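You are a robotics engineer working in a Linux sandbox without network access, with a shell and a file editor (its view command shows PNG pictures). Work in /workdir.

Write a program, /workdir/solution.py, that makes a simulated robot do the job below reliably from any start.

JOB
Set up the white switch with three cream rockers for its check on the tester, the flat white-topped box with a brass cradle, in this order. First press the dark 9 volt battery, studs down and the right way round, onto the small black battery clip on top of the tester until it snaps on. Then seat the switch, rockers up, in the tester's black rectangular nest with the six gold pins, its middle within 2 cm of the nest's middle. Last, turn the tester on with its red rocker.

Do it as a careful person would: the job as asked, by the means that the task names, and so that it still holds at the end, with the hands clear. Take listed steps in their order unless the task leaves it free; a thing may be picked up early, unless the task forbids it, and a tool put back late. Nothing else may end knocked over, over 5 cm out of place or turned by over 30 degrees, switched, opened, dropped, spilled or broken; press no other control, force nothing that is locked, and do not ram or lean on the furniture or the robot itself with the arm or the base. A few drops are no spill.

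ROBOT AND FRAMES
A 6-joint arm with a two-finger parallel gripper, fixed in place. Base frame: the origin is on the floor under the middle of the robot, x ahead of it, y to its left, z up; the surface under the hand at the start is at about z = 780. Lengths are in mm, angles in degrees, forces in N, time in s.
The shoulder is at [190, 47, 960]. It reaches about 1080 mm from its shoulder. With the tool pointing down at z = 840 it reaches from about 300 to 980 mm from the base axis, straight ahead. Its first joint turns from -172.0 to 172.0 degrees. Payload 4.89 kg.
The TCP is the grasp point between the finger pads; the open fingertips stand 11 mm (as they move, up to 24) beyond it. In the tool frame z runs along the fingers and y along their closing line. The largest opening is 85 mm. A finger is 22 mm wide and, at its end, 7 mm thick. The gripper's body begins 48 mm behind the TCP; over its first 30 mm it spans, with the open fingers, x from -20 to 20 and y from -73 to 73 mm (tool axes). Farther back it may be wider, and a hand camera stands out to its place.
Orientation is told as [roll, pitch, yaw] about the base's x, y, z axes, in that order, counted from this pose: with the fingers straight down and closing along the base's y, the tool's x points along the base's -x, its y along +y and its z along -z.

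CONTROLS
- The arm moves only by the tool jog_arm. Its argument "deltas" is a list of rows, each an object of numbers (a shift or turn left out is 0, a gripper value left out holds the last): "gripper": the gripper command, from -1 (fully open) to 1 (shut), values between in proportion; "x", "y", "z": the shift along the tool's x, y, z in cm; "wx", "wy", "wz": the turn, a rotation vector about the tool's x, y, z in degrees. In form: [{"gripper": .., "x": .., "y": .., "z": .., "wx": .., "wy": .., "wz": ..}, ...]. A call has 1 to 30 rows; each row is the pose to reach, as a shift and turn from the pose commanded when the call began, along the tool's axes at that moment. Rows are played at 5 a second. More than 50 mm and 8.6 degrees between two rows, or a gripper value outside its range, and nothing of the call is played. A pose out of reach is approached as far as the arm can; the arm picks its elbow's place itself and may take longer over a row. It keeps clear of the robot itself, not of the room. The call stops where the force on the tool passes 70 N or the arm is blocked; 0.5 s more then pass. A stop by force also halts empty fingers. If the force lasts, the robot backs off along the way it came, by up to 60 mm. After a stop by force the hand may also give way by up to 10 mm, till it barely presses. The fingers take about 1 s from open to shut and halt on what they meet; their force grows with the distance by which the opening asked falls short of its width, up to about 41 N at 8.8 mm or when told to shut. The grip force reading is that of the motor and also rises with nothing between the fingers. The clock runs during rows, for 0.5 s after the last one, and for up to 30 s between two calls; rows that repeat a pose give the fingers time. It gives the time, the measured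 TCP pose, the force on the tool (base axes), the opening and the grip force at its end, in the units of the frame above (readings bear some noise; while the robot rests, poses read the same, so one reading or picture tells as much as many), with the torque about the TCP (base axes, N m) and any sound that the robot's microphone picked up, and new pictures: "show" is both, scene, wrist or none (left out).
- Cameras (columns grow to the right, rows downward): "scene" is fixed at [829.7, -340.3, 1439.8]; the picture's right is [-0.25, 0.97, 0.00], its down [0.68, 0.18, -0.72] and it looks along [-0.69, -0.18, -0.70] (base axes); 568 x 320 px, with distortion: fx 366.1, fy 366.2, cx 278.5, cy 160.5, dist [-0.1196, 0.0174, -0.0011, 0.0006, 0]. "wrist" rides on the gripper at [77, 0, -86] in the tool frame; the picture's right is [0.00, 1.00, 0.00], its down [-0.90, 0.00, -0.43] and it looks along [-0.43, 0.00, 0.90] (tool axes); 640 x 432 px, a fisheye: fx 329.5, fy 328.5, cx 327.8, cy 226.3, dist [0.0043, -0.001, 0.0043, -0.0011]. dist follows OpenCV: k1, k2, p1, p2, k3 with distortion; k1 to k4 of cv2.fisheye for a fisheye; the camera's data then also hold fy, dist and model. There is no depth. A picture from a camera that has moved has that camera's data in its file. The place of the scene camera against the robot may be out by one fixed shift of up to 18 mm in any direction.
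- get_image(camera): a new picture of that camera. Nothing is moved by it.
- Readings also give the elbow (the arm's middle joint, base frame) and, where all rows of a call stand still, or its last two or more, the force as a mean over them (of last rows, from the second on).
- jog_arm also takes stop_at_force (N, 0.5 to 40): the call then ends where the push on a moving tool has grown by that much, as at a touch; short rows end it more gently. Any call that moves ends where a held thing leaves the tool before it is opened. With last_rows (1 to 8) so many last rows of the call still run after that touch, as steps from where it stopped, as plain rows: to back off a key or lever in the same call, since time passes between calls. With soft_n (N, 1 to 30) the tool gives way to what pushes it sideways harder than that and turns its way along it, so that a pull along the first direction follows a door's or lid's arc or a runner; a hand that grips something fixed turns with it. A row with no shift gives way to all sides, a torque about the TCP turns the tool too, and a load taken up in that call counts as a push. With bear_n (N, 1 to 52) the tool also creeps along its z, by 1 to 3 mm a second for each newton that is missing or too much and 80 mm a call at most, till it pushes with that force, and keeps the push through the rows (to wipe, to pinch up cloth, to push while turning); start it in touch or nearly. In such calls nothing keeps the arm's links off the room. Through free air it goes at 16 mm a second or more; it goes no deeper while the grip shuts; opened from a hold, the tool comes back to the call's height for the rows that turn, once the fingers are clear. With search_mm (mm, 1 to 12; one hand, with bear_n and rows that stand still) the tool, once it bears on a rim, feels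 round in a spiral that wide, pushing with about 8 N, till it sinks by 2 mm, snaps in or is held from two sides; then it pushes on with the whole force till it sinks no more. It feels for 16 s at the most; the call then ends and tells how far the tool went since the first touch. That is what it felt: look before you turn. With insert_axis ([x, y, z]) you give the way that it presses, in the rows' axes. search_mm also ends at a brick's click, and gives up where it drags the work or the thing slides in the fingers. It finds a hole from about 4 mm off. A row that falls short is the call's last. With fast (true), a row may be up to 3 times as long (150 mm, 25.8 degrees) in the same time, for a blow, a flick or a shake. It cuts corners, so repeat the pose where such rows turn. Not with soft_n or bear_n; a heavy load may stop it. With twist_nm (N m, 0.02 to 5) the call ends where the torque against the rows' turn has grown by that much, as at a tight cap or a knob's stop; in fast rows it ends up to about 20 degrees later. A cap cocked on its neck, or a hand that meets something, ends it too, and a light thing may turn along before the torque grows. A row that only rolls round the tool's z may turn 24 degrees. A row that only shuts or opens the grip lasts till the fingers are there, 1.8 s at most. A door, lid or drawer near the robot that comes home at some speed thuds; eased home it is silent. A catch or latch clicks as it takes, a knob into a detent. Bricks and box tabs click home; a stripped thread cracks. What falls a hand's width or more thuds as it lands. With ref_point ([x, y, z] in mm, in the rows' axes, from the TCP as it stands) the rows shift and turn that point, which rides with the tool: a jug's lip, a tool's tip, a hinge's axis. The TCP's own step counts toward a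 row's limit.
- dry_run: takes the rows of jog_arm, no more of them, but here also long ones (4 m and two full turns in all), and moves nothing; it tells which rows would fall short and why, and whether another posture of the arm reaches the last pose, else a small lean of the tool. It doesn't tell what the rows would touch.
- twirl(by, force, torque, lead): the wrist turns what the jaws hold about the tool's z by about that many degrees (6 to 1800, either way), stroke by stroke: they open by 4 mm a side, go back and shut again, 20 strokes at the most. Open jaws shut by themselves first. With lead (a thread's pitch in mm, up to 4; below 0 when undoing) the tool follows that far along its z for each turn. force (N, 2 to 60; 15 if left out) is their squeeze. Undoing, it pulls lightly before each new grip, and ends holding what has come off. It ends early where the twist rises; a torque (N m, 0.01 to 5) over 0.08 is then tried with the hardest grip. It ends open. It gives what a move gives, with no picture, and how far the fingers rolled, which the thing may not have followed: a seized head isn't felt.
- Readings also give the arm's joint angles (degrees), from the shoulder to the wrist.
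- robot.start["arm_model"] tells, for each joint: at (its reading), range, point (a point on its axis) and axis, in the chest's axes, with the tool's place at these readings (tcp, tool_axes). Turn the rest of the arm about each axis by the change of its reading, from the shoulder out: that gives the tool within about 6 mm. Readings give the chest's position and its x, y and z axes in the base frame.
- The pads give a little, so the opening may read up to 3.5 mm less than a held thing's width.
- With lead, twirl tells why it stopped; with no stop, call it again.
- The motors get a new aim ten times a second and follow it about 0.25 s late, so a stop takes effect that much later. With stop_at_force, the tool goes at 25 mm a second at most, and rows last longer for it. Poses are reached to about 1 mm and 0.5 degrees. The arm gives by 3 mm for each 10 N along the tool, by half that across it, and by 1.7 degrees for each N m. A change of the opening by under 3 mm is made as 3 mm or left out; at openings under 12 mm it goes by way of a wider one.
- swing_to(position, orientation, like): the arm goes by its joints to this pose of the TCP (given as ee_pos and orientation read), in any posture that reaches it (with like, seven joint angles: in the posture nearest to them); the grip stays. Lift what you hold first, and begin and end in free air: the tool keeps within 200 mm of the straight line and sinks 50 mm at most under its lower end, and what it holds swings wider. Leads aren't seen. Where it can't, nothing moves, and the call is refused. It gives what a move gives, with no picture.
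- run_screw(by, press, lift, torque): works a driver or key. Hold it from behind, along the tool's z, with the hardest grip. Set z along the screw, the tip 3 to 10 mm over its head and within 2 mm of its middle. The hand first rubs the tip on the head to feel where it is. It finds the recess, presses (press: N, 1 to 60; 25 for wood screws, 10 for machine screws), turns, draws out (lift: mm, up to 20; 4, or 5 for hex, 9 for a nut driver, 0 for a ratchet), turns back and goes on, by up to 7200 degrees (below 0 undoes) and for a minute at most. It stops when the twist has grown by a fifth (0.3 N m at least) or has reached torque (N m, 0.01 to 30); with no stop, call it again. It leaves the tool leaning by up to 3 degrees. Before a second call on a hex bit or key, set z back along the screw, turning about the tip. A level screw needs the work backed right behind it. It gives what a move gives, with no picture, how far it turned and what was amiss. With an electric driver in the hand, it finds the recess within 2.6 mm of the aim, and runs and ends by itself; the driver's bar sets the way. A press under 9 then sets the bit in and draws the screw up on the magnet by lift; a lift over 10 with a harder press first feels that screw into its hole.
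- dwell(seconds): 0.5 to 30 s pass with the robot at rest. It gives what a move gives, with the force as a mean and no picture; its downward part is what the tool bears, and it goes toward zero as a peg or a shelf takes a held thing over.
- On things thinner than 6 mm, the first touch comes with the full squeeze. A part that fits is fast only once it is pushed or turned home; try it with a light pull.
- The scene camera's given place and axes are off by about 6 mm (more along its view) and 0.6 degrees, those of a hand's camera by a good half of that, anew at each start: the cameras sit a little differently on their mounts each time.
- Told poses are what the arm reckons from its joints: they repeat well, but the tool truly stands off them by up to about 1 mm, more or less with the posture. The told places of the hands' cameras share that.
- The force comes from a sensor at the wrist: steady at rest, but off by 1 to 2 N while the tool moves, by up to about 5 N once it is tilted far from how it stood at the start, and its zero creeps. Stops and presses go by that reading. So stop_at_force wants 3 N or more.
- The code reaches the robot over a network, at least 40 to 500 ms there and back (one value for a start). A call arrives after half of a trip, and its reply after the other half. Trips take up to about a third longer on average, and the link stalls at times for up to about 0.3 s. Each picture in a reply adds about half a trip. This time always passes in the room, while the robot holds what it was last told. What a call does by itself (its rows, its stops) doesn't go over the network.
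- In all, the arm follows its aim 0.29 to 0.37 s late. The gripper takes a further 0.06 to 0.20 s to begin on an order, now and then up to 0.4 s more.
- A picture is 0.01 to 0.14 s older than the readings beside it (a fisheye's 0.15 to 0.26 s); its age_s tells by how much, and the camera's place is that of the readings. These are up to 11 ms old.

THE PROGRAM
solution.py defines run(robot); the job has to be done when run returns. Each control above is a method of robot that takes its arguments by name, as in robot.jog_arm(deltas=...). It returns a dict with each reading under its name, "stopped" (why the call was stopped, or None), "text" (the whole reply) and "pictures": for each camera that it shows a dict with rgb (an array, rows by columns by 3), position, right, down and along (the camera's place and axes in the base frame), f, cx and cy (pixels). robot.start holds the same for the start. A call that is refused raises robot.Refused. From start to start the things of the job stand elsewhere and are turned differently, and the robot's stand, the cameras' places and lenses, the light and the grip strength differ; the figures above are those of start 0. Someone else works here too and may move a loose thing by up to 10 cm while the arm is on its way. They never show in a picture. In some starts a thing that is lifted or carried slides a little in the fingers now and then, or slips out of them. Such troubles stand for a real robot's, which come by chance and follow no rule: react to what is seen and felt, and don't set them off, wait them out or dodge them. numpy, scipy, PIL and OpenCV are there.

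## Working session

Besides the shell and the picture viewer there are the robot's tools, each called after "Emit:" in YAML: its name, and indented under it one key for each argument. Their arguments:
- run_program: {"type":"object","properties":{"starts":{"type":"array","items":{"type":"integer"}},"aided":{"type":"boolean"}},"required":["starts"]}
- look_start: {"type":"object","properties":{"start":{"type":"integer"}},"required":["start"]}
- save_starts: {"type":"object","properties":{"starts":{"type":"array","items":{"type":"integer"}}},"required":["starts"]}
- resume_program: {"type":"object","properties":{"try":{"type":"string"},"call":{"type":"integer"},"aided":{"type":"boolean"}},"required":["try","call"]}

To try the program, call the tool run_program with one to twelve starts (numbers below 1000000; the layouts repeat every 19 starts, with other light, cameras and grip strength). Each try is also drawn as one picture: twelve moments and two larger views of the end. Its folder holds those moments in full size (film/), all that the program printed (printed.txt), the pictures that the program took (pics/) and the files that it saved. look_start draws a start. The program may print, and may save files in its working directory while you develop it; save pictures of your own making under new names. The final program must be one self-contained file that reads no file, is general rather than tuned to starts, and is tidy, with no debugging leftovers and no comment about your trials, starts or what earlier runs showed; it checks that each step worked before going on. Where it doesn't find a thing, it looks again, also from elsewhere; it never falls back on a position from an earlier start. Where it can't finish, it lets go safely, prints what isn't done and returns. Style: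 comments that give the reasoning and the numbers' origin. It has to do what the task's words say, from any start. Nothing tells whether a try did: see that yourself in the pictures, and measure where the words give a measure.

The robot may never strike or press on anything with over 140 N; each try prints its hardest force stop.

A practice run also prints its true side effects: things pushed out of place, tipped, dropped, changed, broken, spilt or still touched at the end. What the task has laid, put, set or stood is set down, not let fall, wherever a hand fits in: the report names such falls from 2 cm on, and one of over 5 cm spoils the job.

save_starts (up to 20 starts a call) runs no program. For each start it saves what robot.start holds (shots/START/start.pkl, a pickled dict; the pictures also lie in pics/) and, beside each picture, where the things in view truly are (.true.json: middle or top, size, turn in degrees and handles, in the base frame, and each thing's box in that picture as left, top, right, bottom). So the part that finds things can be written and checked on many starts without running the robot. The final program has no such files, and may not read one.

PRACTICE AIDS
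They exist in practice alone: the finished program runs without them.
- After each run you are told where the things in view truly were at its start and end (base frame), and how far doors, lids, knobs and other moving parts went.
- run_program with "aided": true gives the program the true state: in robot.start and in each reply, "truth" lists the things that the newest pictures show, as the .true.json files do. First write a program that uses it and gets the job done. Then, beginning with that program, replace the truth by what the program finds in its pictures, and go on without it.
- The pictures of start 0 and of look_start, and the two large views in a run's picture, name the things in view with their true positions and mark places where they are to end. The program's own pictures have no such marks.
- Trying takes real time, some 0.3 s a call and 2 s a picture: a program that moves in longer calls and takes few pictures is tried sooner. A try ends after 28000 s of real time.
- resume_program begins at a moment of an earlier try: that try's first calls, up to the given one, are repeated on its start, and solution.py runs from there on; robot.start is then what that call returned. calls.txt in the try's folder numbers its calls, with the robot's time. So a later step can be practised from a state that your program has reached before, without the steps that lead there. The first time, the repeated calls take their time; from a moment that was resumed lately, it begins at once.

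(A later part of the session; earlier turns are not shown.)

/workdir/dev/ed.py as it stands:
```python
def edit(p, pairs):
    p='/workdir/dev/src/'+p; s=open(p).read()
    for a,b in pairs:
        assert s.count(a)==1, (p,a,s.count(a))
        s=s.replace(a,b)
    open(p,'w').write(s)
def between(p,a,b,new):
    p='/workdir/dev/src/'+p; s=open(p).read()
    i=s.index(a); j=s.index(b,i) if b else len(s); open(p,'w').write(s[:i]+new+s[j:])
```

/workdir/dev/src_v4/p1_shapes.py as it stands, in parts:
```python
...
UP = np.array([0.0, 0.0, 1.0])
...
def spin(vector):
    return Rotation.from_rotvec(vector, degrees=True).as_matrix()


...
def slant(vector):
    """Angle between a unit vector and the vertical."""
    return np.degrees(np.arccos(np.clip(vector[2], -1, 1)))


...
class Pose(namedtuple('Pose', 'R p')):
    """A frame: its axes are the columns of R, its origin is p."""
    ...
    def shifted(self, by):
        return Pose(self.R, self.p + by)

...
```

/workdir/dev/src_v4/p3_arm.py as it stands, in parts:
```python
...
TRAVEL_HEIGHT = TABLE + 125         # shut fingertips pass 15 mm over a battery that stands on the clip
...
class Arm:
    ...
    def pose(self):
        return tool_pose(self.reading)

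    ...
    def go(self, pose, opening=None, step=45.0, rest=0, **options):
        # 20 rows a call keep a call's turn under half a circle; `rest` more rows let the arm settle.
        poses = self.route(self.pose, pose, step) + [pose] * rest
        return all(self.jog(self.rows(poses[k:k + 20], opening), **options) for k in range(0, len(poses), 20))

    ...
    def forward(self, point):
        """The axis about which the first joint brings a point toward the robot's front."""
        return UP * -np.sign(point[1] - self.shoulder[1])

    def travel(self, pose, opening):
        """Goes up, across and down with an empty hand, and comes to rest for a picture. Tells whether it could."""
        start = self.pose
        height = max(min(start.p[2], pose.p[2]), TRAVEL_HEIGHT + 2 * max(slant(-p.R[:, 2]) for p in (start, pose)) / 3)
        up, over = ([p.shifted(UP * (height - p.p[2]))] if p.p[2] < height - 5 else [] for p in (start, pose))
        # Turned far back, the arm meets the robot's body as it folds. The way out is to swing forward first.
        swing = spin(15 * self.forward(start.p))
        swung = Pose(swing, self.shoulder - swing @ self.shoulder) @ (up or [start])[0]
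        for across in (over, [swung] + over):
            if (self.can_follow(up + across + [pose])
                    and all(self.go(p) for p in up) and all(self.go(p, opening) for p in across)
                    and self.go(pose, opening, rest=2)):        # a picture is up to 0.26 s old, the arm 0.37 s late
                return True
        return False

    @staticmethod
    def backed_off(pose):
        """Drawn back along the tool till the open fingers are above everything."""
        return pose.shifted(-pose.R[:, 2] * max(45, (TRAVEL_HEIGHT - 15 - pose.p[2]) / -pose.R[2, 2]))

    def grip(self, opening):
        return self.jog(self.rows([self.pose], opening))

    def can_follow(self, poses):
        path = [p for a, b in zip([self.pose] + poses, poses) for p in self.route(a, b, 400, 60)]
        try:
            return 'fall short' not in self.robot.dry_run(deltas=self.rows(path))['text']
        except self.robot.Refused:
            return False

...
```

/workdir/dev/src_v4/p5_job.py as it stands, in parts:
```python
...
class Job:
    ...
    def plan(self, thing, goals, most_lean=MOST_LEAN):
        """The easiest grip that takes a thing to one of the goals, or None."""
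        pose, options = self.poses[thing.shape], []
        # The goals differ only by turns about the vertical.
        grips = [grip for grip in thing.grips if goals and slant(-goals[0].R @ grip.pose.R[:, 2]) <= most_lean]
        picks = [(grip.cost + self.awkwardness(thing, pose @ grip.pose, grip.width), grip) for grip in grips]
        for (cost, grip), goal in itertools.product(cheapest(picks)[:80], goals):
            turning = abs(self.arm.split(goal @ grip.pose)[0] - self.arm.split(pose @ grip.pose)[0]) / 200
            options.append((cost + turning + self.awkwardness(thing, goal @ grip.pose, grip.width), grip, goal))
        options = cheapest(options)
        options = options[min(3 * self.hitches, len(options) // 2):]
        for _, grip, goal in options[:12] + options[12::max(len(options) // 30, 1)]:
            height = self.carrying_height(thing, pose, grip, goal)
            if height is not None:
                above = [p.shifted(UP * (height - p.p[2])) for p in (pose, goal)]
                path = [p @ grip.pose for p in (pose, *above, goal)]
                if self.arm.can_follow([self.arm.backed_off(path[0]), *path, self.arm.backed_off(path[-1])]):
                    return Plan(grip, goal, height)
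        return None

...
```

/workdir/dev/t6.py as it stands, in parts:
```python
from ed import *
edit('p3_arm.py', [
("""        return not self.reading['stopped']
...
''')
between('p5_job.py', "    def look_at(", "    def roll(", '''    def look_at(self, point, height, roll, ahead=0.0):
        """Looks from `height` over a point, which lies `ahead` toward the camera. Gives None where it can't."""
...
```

Emit:
resume_program:
  try: "032_start119"
  call: 125

```text
start 119: the program ran to its end; ended at 205 s after 8 calls; force stops 0; side effects: tester/cap tipped; picture: runs/033_start119/film.png
truly, at the start (base frame, mm): continuity tester middle [355.0, -557.0, 810.0], turned 111.0 degrees; white triple switch middle [298.0, -788.0, 792.0], turned 177.0 degrees; tester nest top [373.0, -625.0, 816.0], turned 111.0 degrees; tester power switch middle [369.0, -462.0, 819.0], turned to -7.0 degrees (shut -7.0, open 7.0); white cable middle [-200.0, -804.0, 792.0]; light blue cable middle [-159.0, -776.0, 788.0]; pliers handle middle [-125.0, -703.0, 789.0], turned to 0.0 degrees (shut 0.0, open 30.0); orange combination pliers middle [-95.0, -713.0, 789.0], turned -69.0 degrees; dark blue cable middle [-210.0, -852.0, 783.0]; dark red cable middle [-239.0, -863.0, 788.0]; royal blue cable middle [-273.0, -902.0, 802.0]; royal blue wire coil middle [-260.0, -912.0, 804.0]; black wire coil middle [-274.0, -904.0, 801.0]; short red wire middle [-67.0, -645.0, 782.0], turned 154.0 degrees; short red wire middle [-65.0, -870.0, 782.0], turned 177.0 degrees; dark red wire coil middle [-164.0, -937.0, 787.0]
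truly, at the end (base frame, mm): continuity tester middle [355.0, -557.0, 810.0], turned 111.0 degrees; white triple switch middle [298.0, -788.0, 792.0], turned 177.0 degrees; tester nest top [373.0, -625.0, 816.0], turned 111.0 degrees; tester power switch middle [369.0, -462.0, 819.0], turned to -7.0 degrees (shut -7.0, open 7.0); 9 volt battery middle [166.0, -437.0, 789.0], turned -160.0 degrees; clear-handled screwdriver middle [145.0, -784.0, 788.0], turned -73.0 degrees; single-stripped white lead middle [187.0, -765.0, 782.0], turned 102.0 degrees; white switch third rocker middle [299.0, -769.0, 804.0], turned to 7.0 degrees (shut -7.0, open 7.0); short red wire middle [-67.0, -645.0, 782.0], turned 154.0 degrees; white switch second rocker middle [298.0, -788.0, 804.0], turned to 7.0 degrees (shut -7.0, open 7.0); white switch first rocker middle [297.0, -808.0, 804.0], turned to -7.0 degrees (shut -7.0, open 7.0)
truly, parts that move: tester power switch turns from -7 (shut) to 7 (open) degrees: -7 at the start, -7 to -7 on the way, -7 at the end; pliers handle turns from 0 (shut) to 30 (open) degrees: 0 at the start, 0 to 0 on the way, 0 at the end; white switch third rocker turns from -7 (shut) to 7 (open) degrees: 7 at the start, 7 to 7 on the way, 7 at the end; white switch second rocker turns from -7 (shut) to 7 (open) degrees: 7 at the start, 7 to 7 on the way, 7 at the end; white switch first rocker turns from -7 (shut) to 7 (open) degrees: -7 at the start, -7 to -7 on the way, -7 at the end
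pose [ 182.2 -460.4 1059.9] (np.float64(-36.33165536362418), array([-0.19663022,  0.10647308,  0.        ])) [-91.4, -3.6, 0.0, 105.8, 102.4, 90.1, -36.5]
back [ 142.16870405 -375.33269721  890.        ] (np.float64(-46.42117438344164), array([-32.63133304, -12.65685995,   0.        ])) [[  91.76580632 -245.3862691  1089.05394676]
 [ 130.14058135 -163.91388814 1045.58409763]
 [   9.54811853 -107.11293822 1045.58409763]] 928.3333333333334
1 every row is in reach
1 every row is in reach
2 would fall short: row 2 (row 2: the arm would meet the robot's body; short by 6.0 mm and 0.0 degrees; no clear posture reaches the last pose from here; it does with the tool turned by [7.0, 12.0, -6.0] degrees about the base axes)
2 every row is in reach
back [ 142.16870405 -375.33269721  890.        ] (np.float64(133.57882561655833), array([-32.63133304, -12.65685995,   0.        ])) [[  91.76580632 -245.3862691  1089.05394676]
 [ 130.14058135 -163.91388814 1045.58409763]
 [   9.54811853 -107.11293822 1045.58409763]] 928.3333333333334
4 would fall short: row 4 (row 4: joint 6 at its end (1 is at the shoulder); short by 6.0 mm and 36.0 degrees; no clear posture reaches the last pose from here; it does with the tool turned by [-4.0, 11.0, -9.0] degrees about the base axes)
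4 would fall short: row 4 (row 4: joint 6 at its end (1 is at the shoulder); short by 6.0 mm and 36.0 degrees; another posture of the arm reaches the last pose)
5 would fall short: row 4, 5 (row 4: joint 6 at its end (1 is at the shoulder); short by 6.0 mm and 36.0 degrees; no clear posture reaches the last pose from here; it does with the tool turned by [-4.0, 11.0, -9.0] degrees about the base axes)
5 would fall short: row 4, 5 (row 4: joint 6 at its end (1 is at the shoulder); short by 6.0 mm and 36.0 degrees; another posture of the arm reaches the last pose)
```

```bash
cd /workdir/dev && python - <<'EOF'
from ed import *
between('p3_arm.py', '    def travel(self', '    @staticmethod\n    def backed_off', '''    def ways_to(self, pose, *onward):
        """The ways up, across and down to a pose that the arm can follow, and then go onward from."""
        start = self.pose
        height = max(min(start.p[2], pose.p[2]), TRAVEL_HEIGHT + 2 * max(slant(-p.R[:, 2]) for p in (start, pose)) / 3)
        up, over = ([p.shifted(UP * (height - p.p[2]))] if p.p[2] < height - 5 else [] for p in (start, pose))
        # Turned far back, the arm meets the robot's body as it folds. The way out is to swing forward first.
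        swing = spin(15 * self.forward(start.p))
        swung = Pose(swing, self.shoulder - swing @ self.shoulder) @ (up or [start])[0]
        return ((up, across) for across in (over, [swung] + over) if self.can_follow([*up, *across, pose, *onward]))

    def travel(self, pose, opening):
        """Goes to a pose with an empty hand, and comes to rest for a picture. Tells whether it could."""
        return any(all(self.go(p) for p in up) and all(self.go(p, opening) for p in across)
                   and self.go(pose, opening, rest=2)           # a picture is up to 0.26 s old, the arm 0.37 s late
                   for up, across in self.ways_to(pose))

''')
edit('p5_job.py', [("if self.arm.can_follow([self.arm.backed_off(path[0]), *path, self.arm.backed_off(path[-1])]):",
                    "if any(self.arm.ways_to(self.arm.backed_off(path[0]), *path, self.arm.backed_off(path[-1]))):")])
EOF
./build.sh && awk 'length > 120' ../solution.py; cat src/p1_shapes.py
```

```text
1471 ../solution.py
import functools
import itertools
import re
from collections import namedtuple

import cv2
import numpy as np
from scipy.ndimage import gaussian_filter1d, map_coordinates
from scipy.optimize import least_squares
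from scipy.spatial.transform import Rotation

TABLE = 780.0                       # height of the bench, from the robot's description
UP = np.array([0.0, 0.0, 1.0])
TOOL_DOWN = np.diag([-1.0, 1.0, -1.0])      # the tool's axes at orientation [0, 0, 0]


def turn(axis, degrees):
    return Rotation.from_euler(axis, degrees, degrees=True).as_matrix()


def spin(vector):
    return Rotation.from_rotvec(vector, degrees=True).as_matrix()


def wrap(degrees, period=360.0):
    return (degrees + period / 2) % period - period / 2


def unit(vector):
    return vector / (np.linalg.norm(vector) + 1e-12)


def heading(vector):
    return np.degrees(np.arctan2(vector[1], vector[0]))


def slant(vector):
    """Angle between a unit vector and the vertical."""
    return np.degrees(np.arccos(np.clip(vector[2], -1, 1)))


def lean_of(vector):
    """The level rotation vector that tips the vertical onto a unit vector."""
    return unit(np.cross(UP, vector)) * slant(vector)


class Pose(namedtuple('Pose', 'R p')):
    """A frame: its axes are the columns of R, its origin is p."""

    def at(self, points):
        return np.asarray(points, float) @ self.R.T + self.p

    def local(self, points):
        return (np.asarray(points, float) - self.p) @ self.R

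    def __matmul__(self, other):
        return Pose(self.R @ other.R, self.at(other.p))

    def inverse(self):
        return Pose(self.R.T, -self.p @ self.R)

    def shifted(self, by):
        return Pose(self.R, self.p + by)

    @property
    def yaw(self):
        return heading(self.R[:, 0])


# ---------------------------------------------------------------- shapes

# Only the signs and rough sizes of the differences between these colours are used.
WOOD, WHITE, DARK, GREY, BRASS = range(5)
COLOURS = np.array([[205, 145, 60], [220, 220, 215], [45, 45, 52], [125, 125, 125], [190, 150, 60]], np.float32)


def rectangle(x, y, half_x, half_y):
    return np.array([[1, -1], [1, 1], [-1, 1], [-1, -1]]) * [half_x, half_y] + [x, y]


def oval(x, y, half_x, half_y):
    """A disc, or a slot along x with round ends."""
    angles = np.radians(np.arange(22.5, 360, 45))
    ring = np.c_[np.cos(angles), np.sin(angles)]
    return ring * half_y * 1.05 + np.sign(ring) * [half_x - half_y, 0] + [x, y]


def patch(outline, z, colour):
    return [(np.c_[outline, np.full(len(outline), z)], colour)]


def prism(outline, low, high, colour):
    """The faces of an upright prism, each counter-clockwise from outside."""
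    sides = [(np.array([[*a, low], [*b, low], [*b, high], [*a, high]]), colour)
             for a, b in zip(outline, np.roll(outline, -1, axis=0))]
    return patch(outline[::-1], low, colour) + sides + patch(outline, high, colour)


def blocks(boxes, colour):
    """The faces of boxes given as (x, y, half x, half y, bottom, top)."""
    return [face for *plan, low, high in boxes for face in prism(rectangle(*plan), low, high, colour)]


class Shape:
    """Convex faces in painting order, sample points along their edges, and the boxes that the hand must miss."""

    def __init__(self, faces, spacing, boxes, shadow_line=-np.inf):
        self.corners = np.vstack([corners for corners, _ in faces])
        self.ends = np.cumsum([0] + [len(corners) for corners, _ in faces])
        self.colours = np.array([colour for _, colour in faces])
        self.normals = np.array([np.cross(c[1] - c[0], c[2] - c[1]) for c, _ in faces])
        samples = []
        for index, (corners, _) in enumerate(faces):
            for a, b in zip(corners, np.roll(corners, -1, axis=0)):
                length = np.linalg.norm(b - a)
                count = max(1, int(length / spacing))
                samples += [[*(a + (b - a) * (k + 0.5) / count), *((b - a) / length), index] for k in range(count)]
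        samples = np.array([sample for sample in samples if sample[2] > shadow_line])
        self.samples, self.tangents, self.owners = samples[:, :3], samples[:, 3:6], samples[:, 6].astype(int)
        self.middles = np.array([[x, y, (low + high) / 2] for x, y, _, _, low, high in boxes])
        self.halves = np.array([[dx, dy, (high - low) / 2] for _, _, dx, dy, low, high in boxes])

    def distance(self, points):
        """From each point (in the shape's frame) to the nearest box; below 0 inside one."""
        beyond = np.abs(points[:, None] - self.middles) - self.halves
        return (np.linalg.norm(np.maximum(beyond, 0), axis=2) + np.minimum(beyond.max(2), 0)).min(1)

    def hides(self, points, eye):
        """Whether the line from each point to the eye (in the shape's frame) runs 2 mm or more through a box."""
        rays = (eye - points) / np.linalg.norm(eye - points, axis=1, keepdims=True) + 1e-9
        walls = [(self.middles + side * self.halves - points[:, None]) / rays[:, None] for side in (-1, 1)]
        return (np.maximum(*walls).min(2) - np.maximum(np.minimum(*walls).max(2), 0) > 2).any(1)


# The sizes of the three things were measured in calibrated pictures of them, and heights also by touch.
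# Tester: origin in the middle of its top, x from the nest toward the clip.
TESTER_HEIGHT = 36.0
NEST = np.array([-70.0, 8.0, 0.0])
CLIP = np.array([87.1, 41.2, 0.0])
ROCKER_ON_END = np.array([93.5, -49.0, 5.0])
READY_LAMP = np.array([56.0, -48.3, 3.0])
BARE_TOP = np.array([48.0, 44.0, 0.0])


def tester_shape():
    x, y = NEST[:2]
    parts = [(*CLIP[:2], 15.0, 9.9, 0, 1.5), (83.9, -47.3, 14.9, 8.4, 0, 2.0)]   # clip, frame of the red rocker
    for side in (-1, 1):
        parts.append((x + side * 25, y, 2.5, 33.9, 0, 13.9))                     # nest walls, slotted at the ends
        parts += [(x + along, y + side * 31.4, half, 2.5, 0, 13.9)
                  for along, half in ((-16.3, 6.1), (0, 3.9), (16.3, 6.1))]
        parts += [(x + side * 32.3, y, 1.4, 11.2, 0, 20.6), (x, y + side * 53.4, 11.2, 1.4, 0, 20.6)]   # guide tabs
    faces = blocks([(0, 0, 109, 69.5, -34, 0)], DARK) + patch(rectangle(0, 0, 108.6, 69.4), 0, WHITE)
    faces += blocks(parts + [(44.9, -7.8, 53.9, 24.4, 0, 24.0)], DARK)
    faces += patch(rectangle(44.9, -7.8, 53.5, 21), 24, BRASS)
    # The cradle is drawn as one block, but is a V between two walls.
    parts += [(44.9, -7.8 + side * 22.7, 53.9, 1.7, 0, 24) for side in (-1, 1)]
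    parts += [(44.9 + along, -7.8, 6, 22, 0, 6 + abs(along) * 0.375) for along in range(-48, 49, 12)]
    boxes = parts + [(0, 0, 110, 70, -TESTER_HEIGHT, 0), (83.9, -47.3, 12, 6, 0, 7)]
    return Shape(faces, 3.0, boxes, shadow_line=-30)        # its lowest edges are lost in its own shadow


# Switch: origin in the middle of the plate's face, y along its length.
SWITCH_HEIGHT = 23.5
PLATE = 4.0                         # the depth of the plate's rim


def switch_shape():
    half = np.array([[29, -38], [29, 38], [16, 50], [-16, 50]])
    body = [(0, 0, 21, 28, -13, -PLATE), (0, 0, 13, 28, -SWITCH_HEIGHT, -13)]    # modules, terminal blocks
    plate = prism(np.vstack([half, -half]), -PLATE, 0, WHITE)
    # From behind the body hides the plate; from the front the plate hides the body.
    faces = plate[:1] + blocks(body, WHITE) + plate[1:]
    for side in (-1, 1):
        hole = oval(0, side * 41.7, 5.0, 2.7)
        faces = faces[:1] + patch(hole[::-1], -2, DARK) + faces[1:]
        faces += patch(hole, 0, DARK) + patch(oval(0, side * 31.8, 1.3, 1.3), 0, DARK)
        faces += patch(rectangle(0, side * 9.8, 12.5, 1.2)[::-1], -SWITCH_HEIGHT, GREY)  # gap between the blocks
        for y in (-19.6, 0, 19.6):                                               # screws, in front and behind
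            faces += patch(oval(side * 22.4, y + side * 0.5, 2.6, 2.6), 1.8, GREY)
            faces += patch(oval(side * 6.8, y, 2.9, 2.9)[::-1], -SWITCH_HEIGHT, GREY)
    for y in (-19.6, 0, 19.6):                                                   # the gap round each rocker
        faces += patch(rectangle(0, y, 17.7, 6.4), 1.5, GREY) + patch(rectangle(0, y, 16.9, 5.6), 1.5, WHITE)
    return Shape(faces, 1.5, body + [(0, 0, 29, 40, -PLATE, 0), (0, 0, 20, 50, -PLATE, 0), (0, 0, 18, 26, 0, 6)])


# Battery: origin in the middle of its case, studs toward -z, x along the wide faces.
BATTERY_TOP = 21.8
BATTERY_FOOT = 24.7                 # from the origin to the ends of the studs


def battery_shape():
    x, y, z = 12.6, 8.2, BATTERY_TOP                                             # its edges are rounded
    faces = blocks([(0, 0, x, y, -z, z)], DARK)
    for side in (-1, 1):                                                         # the labels' grey band, by the studs
        faces.append((np.array([[x, y, -z], [-x, y, -z], [-x, y, -10.6], [x, y, -10.6]]) * [side, side, 1], GREY))
    return Shape(faces, 1.2, [(0, 0, 13, 8.5, -BATTERY_FOOT, z)])


TESTER, SWITCH, BATTERY = tester_shape(), switch_shape(), battery_shape()
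```

```bash
cd /workdir/dev && cat src/p2_vision.py; python -m pyflakes ../solution.py 2>&1 | head
```

```text
# ---------------------------------------------------------------- vision

def tool_pose(reading):
    return Pose(turn('xyz', reading['orientation']) @ TOOL_DOWN, np.array(reading['ee_pos'], float))


def fingertip(opening):
    """How far the fingertips stand beyond the TCP: the linkage swings them from 24 (shut) to 11 (open)."""
    return np.interp(opening, [25, 58, 85], [24.0, 19.6, 11.0])


class View:
    """A picture with its lens. `mount` is the camera's mounting error, shared by all its views."""

    def __init__(self, picture, reading, mount):
        self.rgb = np.ascontiguousarray(picture['rgb'])
        self.lens = picture
        self.told = Pose(np.array([picture[k] for k in ('right', 'down', 'along')], float).T,
                         np.array(picture['position'], float))
        self.mount = mount
        self.on_hand = picture['model'] == 'fisheye'
        self.tool, self.opening = tool_pose(reading), reading['gripper_width']
        self.clear = self.unhidden()
        self.wood = cv2.medianBlur((warmth(self.rgb.astype(np.float32)) > WOOD_WARMTH).astype(np.uint8), 3) * self.clear

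    def camera(self, mount=None):
        mount = self.mount if mount is None else mount
        return self.told @ Pose(spin(mount[3:]), mount[:3])

    def pixels(self, points, mount=None):
        """OpenCV's fisheye and pinhole lens models."""
        x, y, z = np.moveaxis(self.camera(mount).local(points), -1, 0)
        k = self.lens['dist']
        if self.on_hand:
            radius = np.hypot(x, y) + 1e-9
            angle = np.minimum(np.arctan2(radius, z), 1.5)
            gain = angle * np.polyval([*k[::-1], 1], angle ** 2) / radius
            u, v = x * gain, y * gain
        else:
            # Far outside the picture the polynomial would fold points back in.
            a, b = (np.clip(c / np.maximum(z, 1), -1.2, 1.2) for c in (x, y))
            square = a * a + b * b
            gain = np.polyval([k[4], k[1], k[0], 1], square)
            u = a * gain + 2 * k[2] * a * b + k[3] * (square + 2 * a * a)
            v = b * gain + k[2] * (square + 2 * b * b) + 2 * k[3] * a * b
        return np.stack([self.lens['f'] * u + self.lens['cx'], self.lens['fy'] * v + self.lens['cy']], -1)

    def index(self, points):
        """Rows and columns of points; those outside the picture land on its border, which counts as hidden."""
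        return tuple(np.clip(np.round(self.pixels(points))[:, ::-1], 0, np.array(self.clear.shape) - 1).astype(int).T)

    def colours(self, points):
        """The colours at those of the points that are in view."""
        index = self.index(points)
        return self.rgb[index][self.clear[index] > 0].astype(np.float32)

    def grain(self, point):
        """Millimetres per pixel at a point."""
        return np.linalg.norm(point - self.camera().p) / self.lens['f']

    def unhidden(self):
        """Mask of the pixels that show the room, not the hand or the lens's black corners."""
        rows, columns = self.rgb.shape[:2]
        mask = np.zeros((rows, columns), np.uint8)
        mask[3:-3, 3:-3] = 1
        if self.on_hand:
            v, u = np.ogrid[:rows, :columns]
            mask[np.hypot(u - columns / 2, v - rows / 2) > 0.54 * columns] = 0
            gap, tip = self.opening / 2, fingertip(self.opening)
            # Finger, then linkage, as convex bodies of (half width, inner y, outer y, z) sections.
            bodies = ([(12, gap - 1, gap + 9, tip + 1.5), (12, gap - 1, gap + 17, tip - 38)],
                      [(14, gap + 5, gap + 22, tip - 30), (20, 14 + 0.2 * gap, gap + 36, -48)],
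                      [(20, 0, 45, -49), (20, 0, 45, -60)])
            for side in (-1, 1):
                for body in bodies:
                    corners = [(x, side * y, z) for half, *ys, z in body for x in (-half, half) for y in ys]
                    hull = cv2.convexHull(self.pixels(self.tool.at(corners)).astype(np.int32))
                    cv2.fillConvexPoly(mask, hull, 0)
        return mask


class Sheet:
    """A square of cells, level or facing the camera, onto which its picture or a drawing is cast."""

    def __init__(self, view, middle, half, cell, level=False):
        self.view, self.cell, self.eye = view, cell, view.camera().p
        self.frame = Pose(np.eye(3) if level else spin(lean_of(unit(self.eye - middle))), np.asarray(middle, float))
        self.half = int(np.ceil(min(half / cell, 600)))
        self.size = 2 * self.half + 1

    def cells(self, points):
        eye = self.frame.local(self.eye)
        ray = self.frame.local(points) - eye
        return (eye[:2] - ray[..., :2] * eye[2] / np.minimum(ray[..., 2:], -1)) / self.cell + self.half

    def points(self):
        rows, columns = np.mgrid[-self.half:self.half + 1, -self.half:self.half + 1]
        return self.frame.at(np.stack([columns, rows, 0 * rows], -1) * self.cell)

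    def photo(self):
        """The picture on the sheet, and where it is valid."""
        u, v = np.moveaxis(self.view.pixels(self.points()).astype(np.float32), -1, 0)
        blur = max(0.4 * self.cell / self.view.grain(self.frame.p), 0.3)         # against aliasing
        rgb = cv2.GaussianBlur(self.view.rgb, (0, 0), blur)
        return (cv2.remap(rgb, u, v, cv2.INTER_LINEAR).astype(np.float32),
                cv2.remap(self.view.clear, u, v, cv2.INTER_NEAREST))

    def draw(self, things, ground=WOOD, fine=1):
        """Paints (shape, pose) pairs in order: gives each cell's colour, and its face of the last thing (else -1)."""
        colours = np.full((self.size * fine,) * 2, ground, np.uint8)
        faces = np.full(colours.shape, -1, np.int16)
        for shape, pose in things:
            cells = (self.cells(pose.at(shape.corners)) + 0.5) * fine - 0.5
            cells = np.round(np.clip(cells, -4000, 4000) * 16).astype(np.int32)
            facing = ((pose.local(self.eye) - shape.corners[shape.ends[:-1]]) * shape.normals).sum(1) > 0
            for face in np.flatnonzero(facing):
                outline = cells[shape.ends[face]:shape.ends[face + 1]]
                cv2.fillConvexPoly(colours, outline, int(shape.colours[face]), shift=4)
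                cv2.fillConvexPoly(faces, outline, int(face) if shape is things[-1][0] else -1, shift=4)
        return colours, faces

    def drawing(self, things, ground=WOOD):
        colours = COLOURS[self.draw(things, ground, fine=3)[0]]
        return cv2.resize(colours, (self.size, self.size), interpolation=cv2.INTER_AREA)


WOOD_WARMTH = 0.27


def warmth(rgb):
    """About 0.5 for the bench, its knots and shadows; about 0 for white, grey and black things."""
    return (rgb[..., 0] - rgb[..., 2]) / (rgb[..., 0] + rgb[..., 2] + 20)


def contours(rgb):
    """Gradients of brightness and warmth, saturated so that their direction counts, not the light."""
    rgb = cv2.GaussianBlur(rgb, (0, 0), 0.9)
    layers = []
    for layer, faint in ((np.log(rgb[..., 0] + rgb[..., 1] + 60), 0.06), (warmth(rgb), 0.045)):
        dx, dy = (cv2.Sobel(layer, cv2.CV_32F, *order, scale=1 / 8) for order in ((1, 0), (0, 1)))
        strength = np.sqrt(dx * dx + dy * dy + faint ** 2)
        layers += [dx / strength, dy / strength]
    return cv2.merge(layers)


def outline_radius(view, shape, pose, level):
    """How far from its origin a thing's image reaches on a sheet through that origin."""
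    return np.abs(Sheet(view, pose.p, 0, 1, level).cells(pose.at(shape.corners))).max()


def match(view, shape, attitudes, middle, reach, cell, others=(), ground=WOOD, count=1, level=False):
    """Slides drawings of a shape over a view, up to `reach` from `middle`. Gives (score, pose), best first.

    The score is the share of the drawing's contours that the view has too. Blur and shadows leave the real
    thing as little as a third, so it only ranks guesses; `fit` decides.
    """
    middle = np.asarray(middle, float)
    radius = max(outline_radius(view, shape, Pose(R, middle), level) for R in attitudes) + 3 * cell
    small = Sheet(view, middle, radius, cell, level)
    large = Sheet(view, middle, (small.half + np.ceil(reach / cell)) * cell, cell, level)
    rgb, valid = large.photo()
    seen = contours(rgb)
    if others:
        # Contours that a known thing explains say nothing about the one sought.
        known = np.linalg.norm(contours(large.drawing(others)), axis=2)
        seen *= np.clip(1 - known, 0.3, 1)[..., None]
    seen *= cv2.erode(valid, np.ones((3, 3), np.uint8))[..., None]
    scores = []
    for R in attitudes:
        template = contours(small.drawing([(shape, Pose(R, middle))], ground))
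        scores.append(cv2.matchTemplate(seen, template, cv2.TM_CCORR) / (np.sum(template ** 2) + 1e-6))
    best, which = np.max(scores, 0), np.argmax(scores, 0)
    found = []
    for _ in range(count):
        _, score, _, (column, row) = cv2.minMaxLoc(best)
        shift = (np.array([column, row]) - len(best) // 2) * cell
        found.append((score, Pose(attitudes[which[row, column]], large.frame.at([*shift, 0]))))
        cv2.circle(best, (column, row), small.half, -1, -1)
    return found


def best_first(found):
    return sorted(found, key=lambda item: -item[0])


def distinct(found, apart):
    """The best of each cluster of (score, pose), best first."""
    kept = []
    for score, pose in best_first(found):
        if all(np.linalg.norm((pose.p - other.p)[:2]) > apart for _, other in kept):
            kept.append((score, pose))
    return kept


def find_edges(view, shape, pose, others, span):
    """Looks for a shape's visible colour edges within `span` pixels of where they should be.

    Gives the samples' numbers, their expected pixels, the normals there (from dark to bright)
    and how far along these the edges are (nan where there is none).
    """
    grain, level = view.grain(pose.p), shape is TESTER      # from near by, the tester fills half the view
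    sheet = Sheet(view, pose.p, outline_radius(view, shape, pose, level) + 5 * grain, grain / 2, level)
    colours, faces = sheet.draw([*others, (shape, pose)])
    points, ahead = pose.at(shape.samples), pose.at(shape.samples + 0.3 * shape.tangents)

    def across(a, b):
        along = (b - a) / (np.linalg.norm(b - a, axis=1, keepdims=True) + 1e-9)
        return along[:, ::-1] * [1, -1]

    cells = sheet.cells(points)
    outward = across(cells, sheet.cells(ahead))

    def beside(image, steps):
        column, row = np.clip(np.round(cells + steps * outward), 0, sheet.size - 1).astype(int).T
        return image[row, column]

    inner, outer = beside(colours, -2), beside(colours, 2)
    pixels = view.pixels(points)
    normals = -across(pixels, view.pixels(ahead))       # the picture's rows run downward
    # An edge is of use where its own face shows and both colours are two pixels wide. Brass mirrors the lamps.
    used = np.flatnonzero((beside(faces, -2) == shape.owners) & (inner != outer) & (view.clear[view.index(points)] > 0)
                          & (beside(colours, -4) == inner) & (beside(colours, 4) == outer)
                          & ~((shape is TESTER) & ((inner == BRASS) | (outer == BRASS))))
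    for other, place in others:
        used = used[~other.hides(place.local(points[used]), place.local(sheet.eye))]
    contrast = COLOURS[outer[used]] - COLOURS[inner[used]]
    brighter = np.sign(contrast[:, :2].sum(1, keepdims=True))
    contrast *= brighter / np.linalg.norm(contrast, axis=1, keepdims=True)
    pixels, normals = pixels[used], normals[used] * brighter
    steps = np.arange(-span - 1.5, span + 1.6, 0.5)
    u, v = np.moveaxis(pixels[:, None] + steps[:, None] * normals[:, None], -1, 0)
    profile = sum(map_coordinates(view.rgb[..., c], [v, u], float, order=1, mode='nearest') * contrast[:, c, None]
                  for c in range(3))
    slope = 2 * gaussian_filter1d(profile, 1.2, axis=1, order=1, mode='nearest')
    peak = np.argmax((slope * (1 - 0.4 * (steps / span) ** 2))[:, 2:-2], axis=1) + 2
    before, top, after = (slope[np.arange(len(used)), peak + k] for k in (-1, 0, 1))
    offsets = steps[peak] + 0.25 * np.clip((before - after) / np.minimum(before - 2 * top + after, -1e-6), -2, 2)
    offsets[(top < 12) | (top < 0.97 * np.maximum(before, after))] = np.nan    # 12 levels a pixel is above the grain
    return used, pixels, normals, offsets


FLAT = (50, 50, 0, 0, 0, 30)        # freedom (mm, degrees) of a thing that rests on a known level
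LOOSE = (30, 30, 30, 30, 30, 30)
MOUNT_PLAY = np.array([4, 4, 6, 0.5, 0.5, 0.5])     # the hand camera's stated mounting error


def fit(views, shape, pose, freedom, others=(), spans=(6, 4, 2.5, 2), axes=np.eye(3), apparent=None):
    """Moves a pose along `axes` till the shape's edges lie on those in the views.

    Given the pose `apparent` in each view alone, the camera's mount is corrected as well, till the
    views agree. Gives the pose and its support: the share of the expected edges that lie on a real one.
    That is over 0.6 for a thing in plain view, about 0.45 with part of it hidden, and less by chance.
    """
    mount, freedom = views[0].mount, np.array(freedom, float)
    free, calibrate = np.flatnonzero(freedom), apparent is not None

    def moved(values):
        change = np.zeros(6)
        change[free] = values[:len(free)]
        return Pose(spin(axes @ change[3:]) @ pose.R, pose.p + axes @ change[:3])

    def misses(values):
        trial, trial_mount = moved(values), values[len(free):-1] if calibrate else None
        return np.concatenate([((view.pixels(trial.at(points), trial_mount) - pixels) * normals).sum(1) + values[-1]
                               for view, points, pixels, normals in edges] + [values / spread])

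    # The last unknown is how far bright areas bleed into dark ones, in pixels.
    values = np.r_[np.zeros(len(free)), mount if calibrate else [], 0]
    spread = np.r_[freedom[free], MOUNT_PLAY if calibrate else [], 0.2]
    for span in spans:
        edges = []
        for view, guess in zip(views, apparent or [moved(values)] * len(views)):
            used, pixels, normals, offsets = find_edges(view, shape, guess, others, span)
            real = np.isfinite(offsets)
            edges.append((view, shape.samples[used[real]], (pixels + offsets[:, None] * normals)[real], normals[real]))
        values = least_squares(misses, values, loss='cauchy', f_scale=span / 3, max_nfev=12).x
        if calibrate:
            mount[:], apparent = values[len(free):-1], None
    pose, hits = moved(values), []
    for view in views:
        slack = np.clip(0.6 / view.grain(pose.p), 1, 2)     # the shapes are true to about 0.6 mm
        hits += list(np.abs(find_edges(view, shape, pose, others, slack + 1.5)[3] - values[-1]) < slack)
    return pose, np.sum(hits) / max(len(hits), 30)


def survey(view, shape, attitudes, middle, radius, cell, others=(), ground=WOOD):
    """Matches a shape within `radius` of `middle`, in tiles small enough to share one perspective."""
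    eye = view.camera().p
    tile, found = min(0.35 * (eye[2] - middle[2]), 200), []
    steps = np.arange(-round(radius / tile), round(radius / tile) + 1) * tile
    for x, y in itertools.product(steps, steps):
        place = middle + [x, y, 0]
        shown = view.clear[view.index(place + tile * np.c_[rectangle(0, 0, 0.3, 0.3), np.zeros(4)])].any()
        if shown and np.hypot(x, y) < radius + 0.6 * tile and slant(unit(eye - place)) < 68:
            found += match(view, shape, attitudes, place, tile / 2, max(cell, 0.8 * view.grain(place)),
                           others, ground, count=2, level=True)
    return found


def follow_pattern(before, after, points, reach):
    """How a patterned thing has slid and tipped between the pads from one view to another.

    `points` lie on the pattern, in the tool's frame. Gives their motion and how well the patterns then agree.
    """
    def pattern(view, local):
        level = np.log(view.rgb.sum(2, dtype=np.float32) + 60)
        detail = cv2.GaussianBlur(level, (0, 0), 1.6) - cv2.GaussianBlur(level, (0, 0), 4.5)
        detail /= np.sqrt(cv2.GaussianBlur(detail ** 2, (0, 0), 8) + 0.02 ** 2)     # the light changes on the way
        u, v = np.moveaxis(view.pixels(view.tool.at(local)).astype(np.float32), -1, 0)
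        return cv2.remap(detail * view.clear, u, v, cv2.INTER_LINEAR)

    wanted = pattern(before, points[None])[0]
    points, wanted = points[np.abs(wanted) > 0.6], wanted[np.abs(wanted) > 0.6]
    if len(points) < 50:
        return Pose(np.eye(3), np.zeros(3)), 0.0
    trials = np.array(list(itertools.product(range(-3, 4), np.arange(-2, reach), np.arange(-24, 25, 1.5))))
    for step in (0.4, 0.15, 0.05, 0):
        turns, shifts = turn('y', trials[:, 2:]), np.insert(trials[:, :2], 1, 0, axis=1)
        seen = pattern(after, points @ turns.transpose(0, 2, 1) + shifts[:, None])
        scores = seen @ wanted / (np.linalg.norm(seen, axis=1) * np.linalg.norm(wanted) + 1e-6)
        # A shift along the line of sight hardly shows; but things slide down, not sideways.
        best = np.argmax(scores - 0.006 * np.sum((shifts @ after.tool.R[:2].T) ** 2, axis=1))
        trials = trials[best] + step * np.array(list(itertools.product(range(-3, 4), repeat=3)))
    return Pose(turns[best], shifts[best]), scores[best]
python3.13: No module named pyflakes
```

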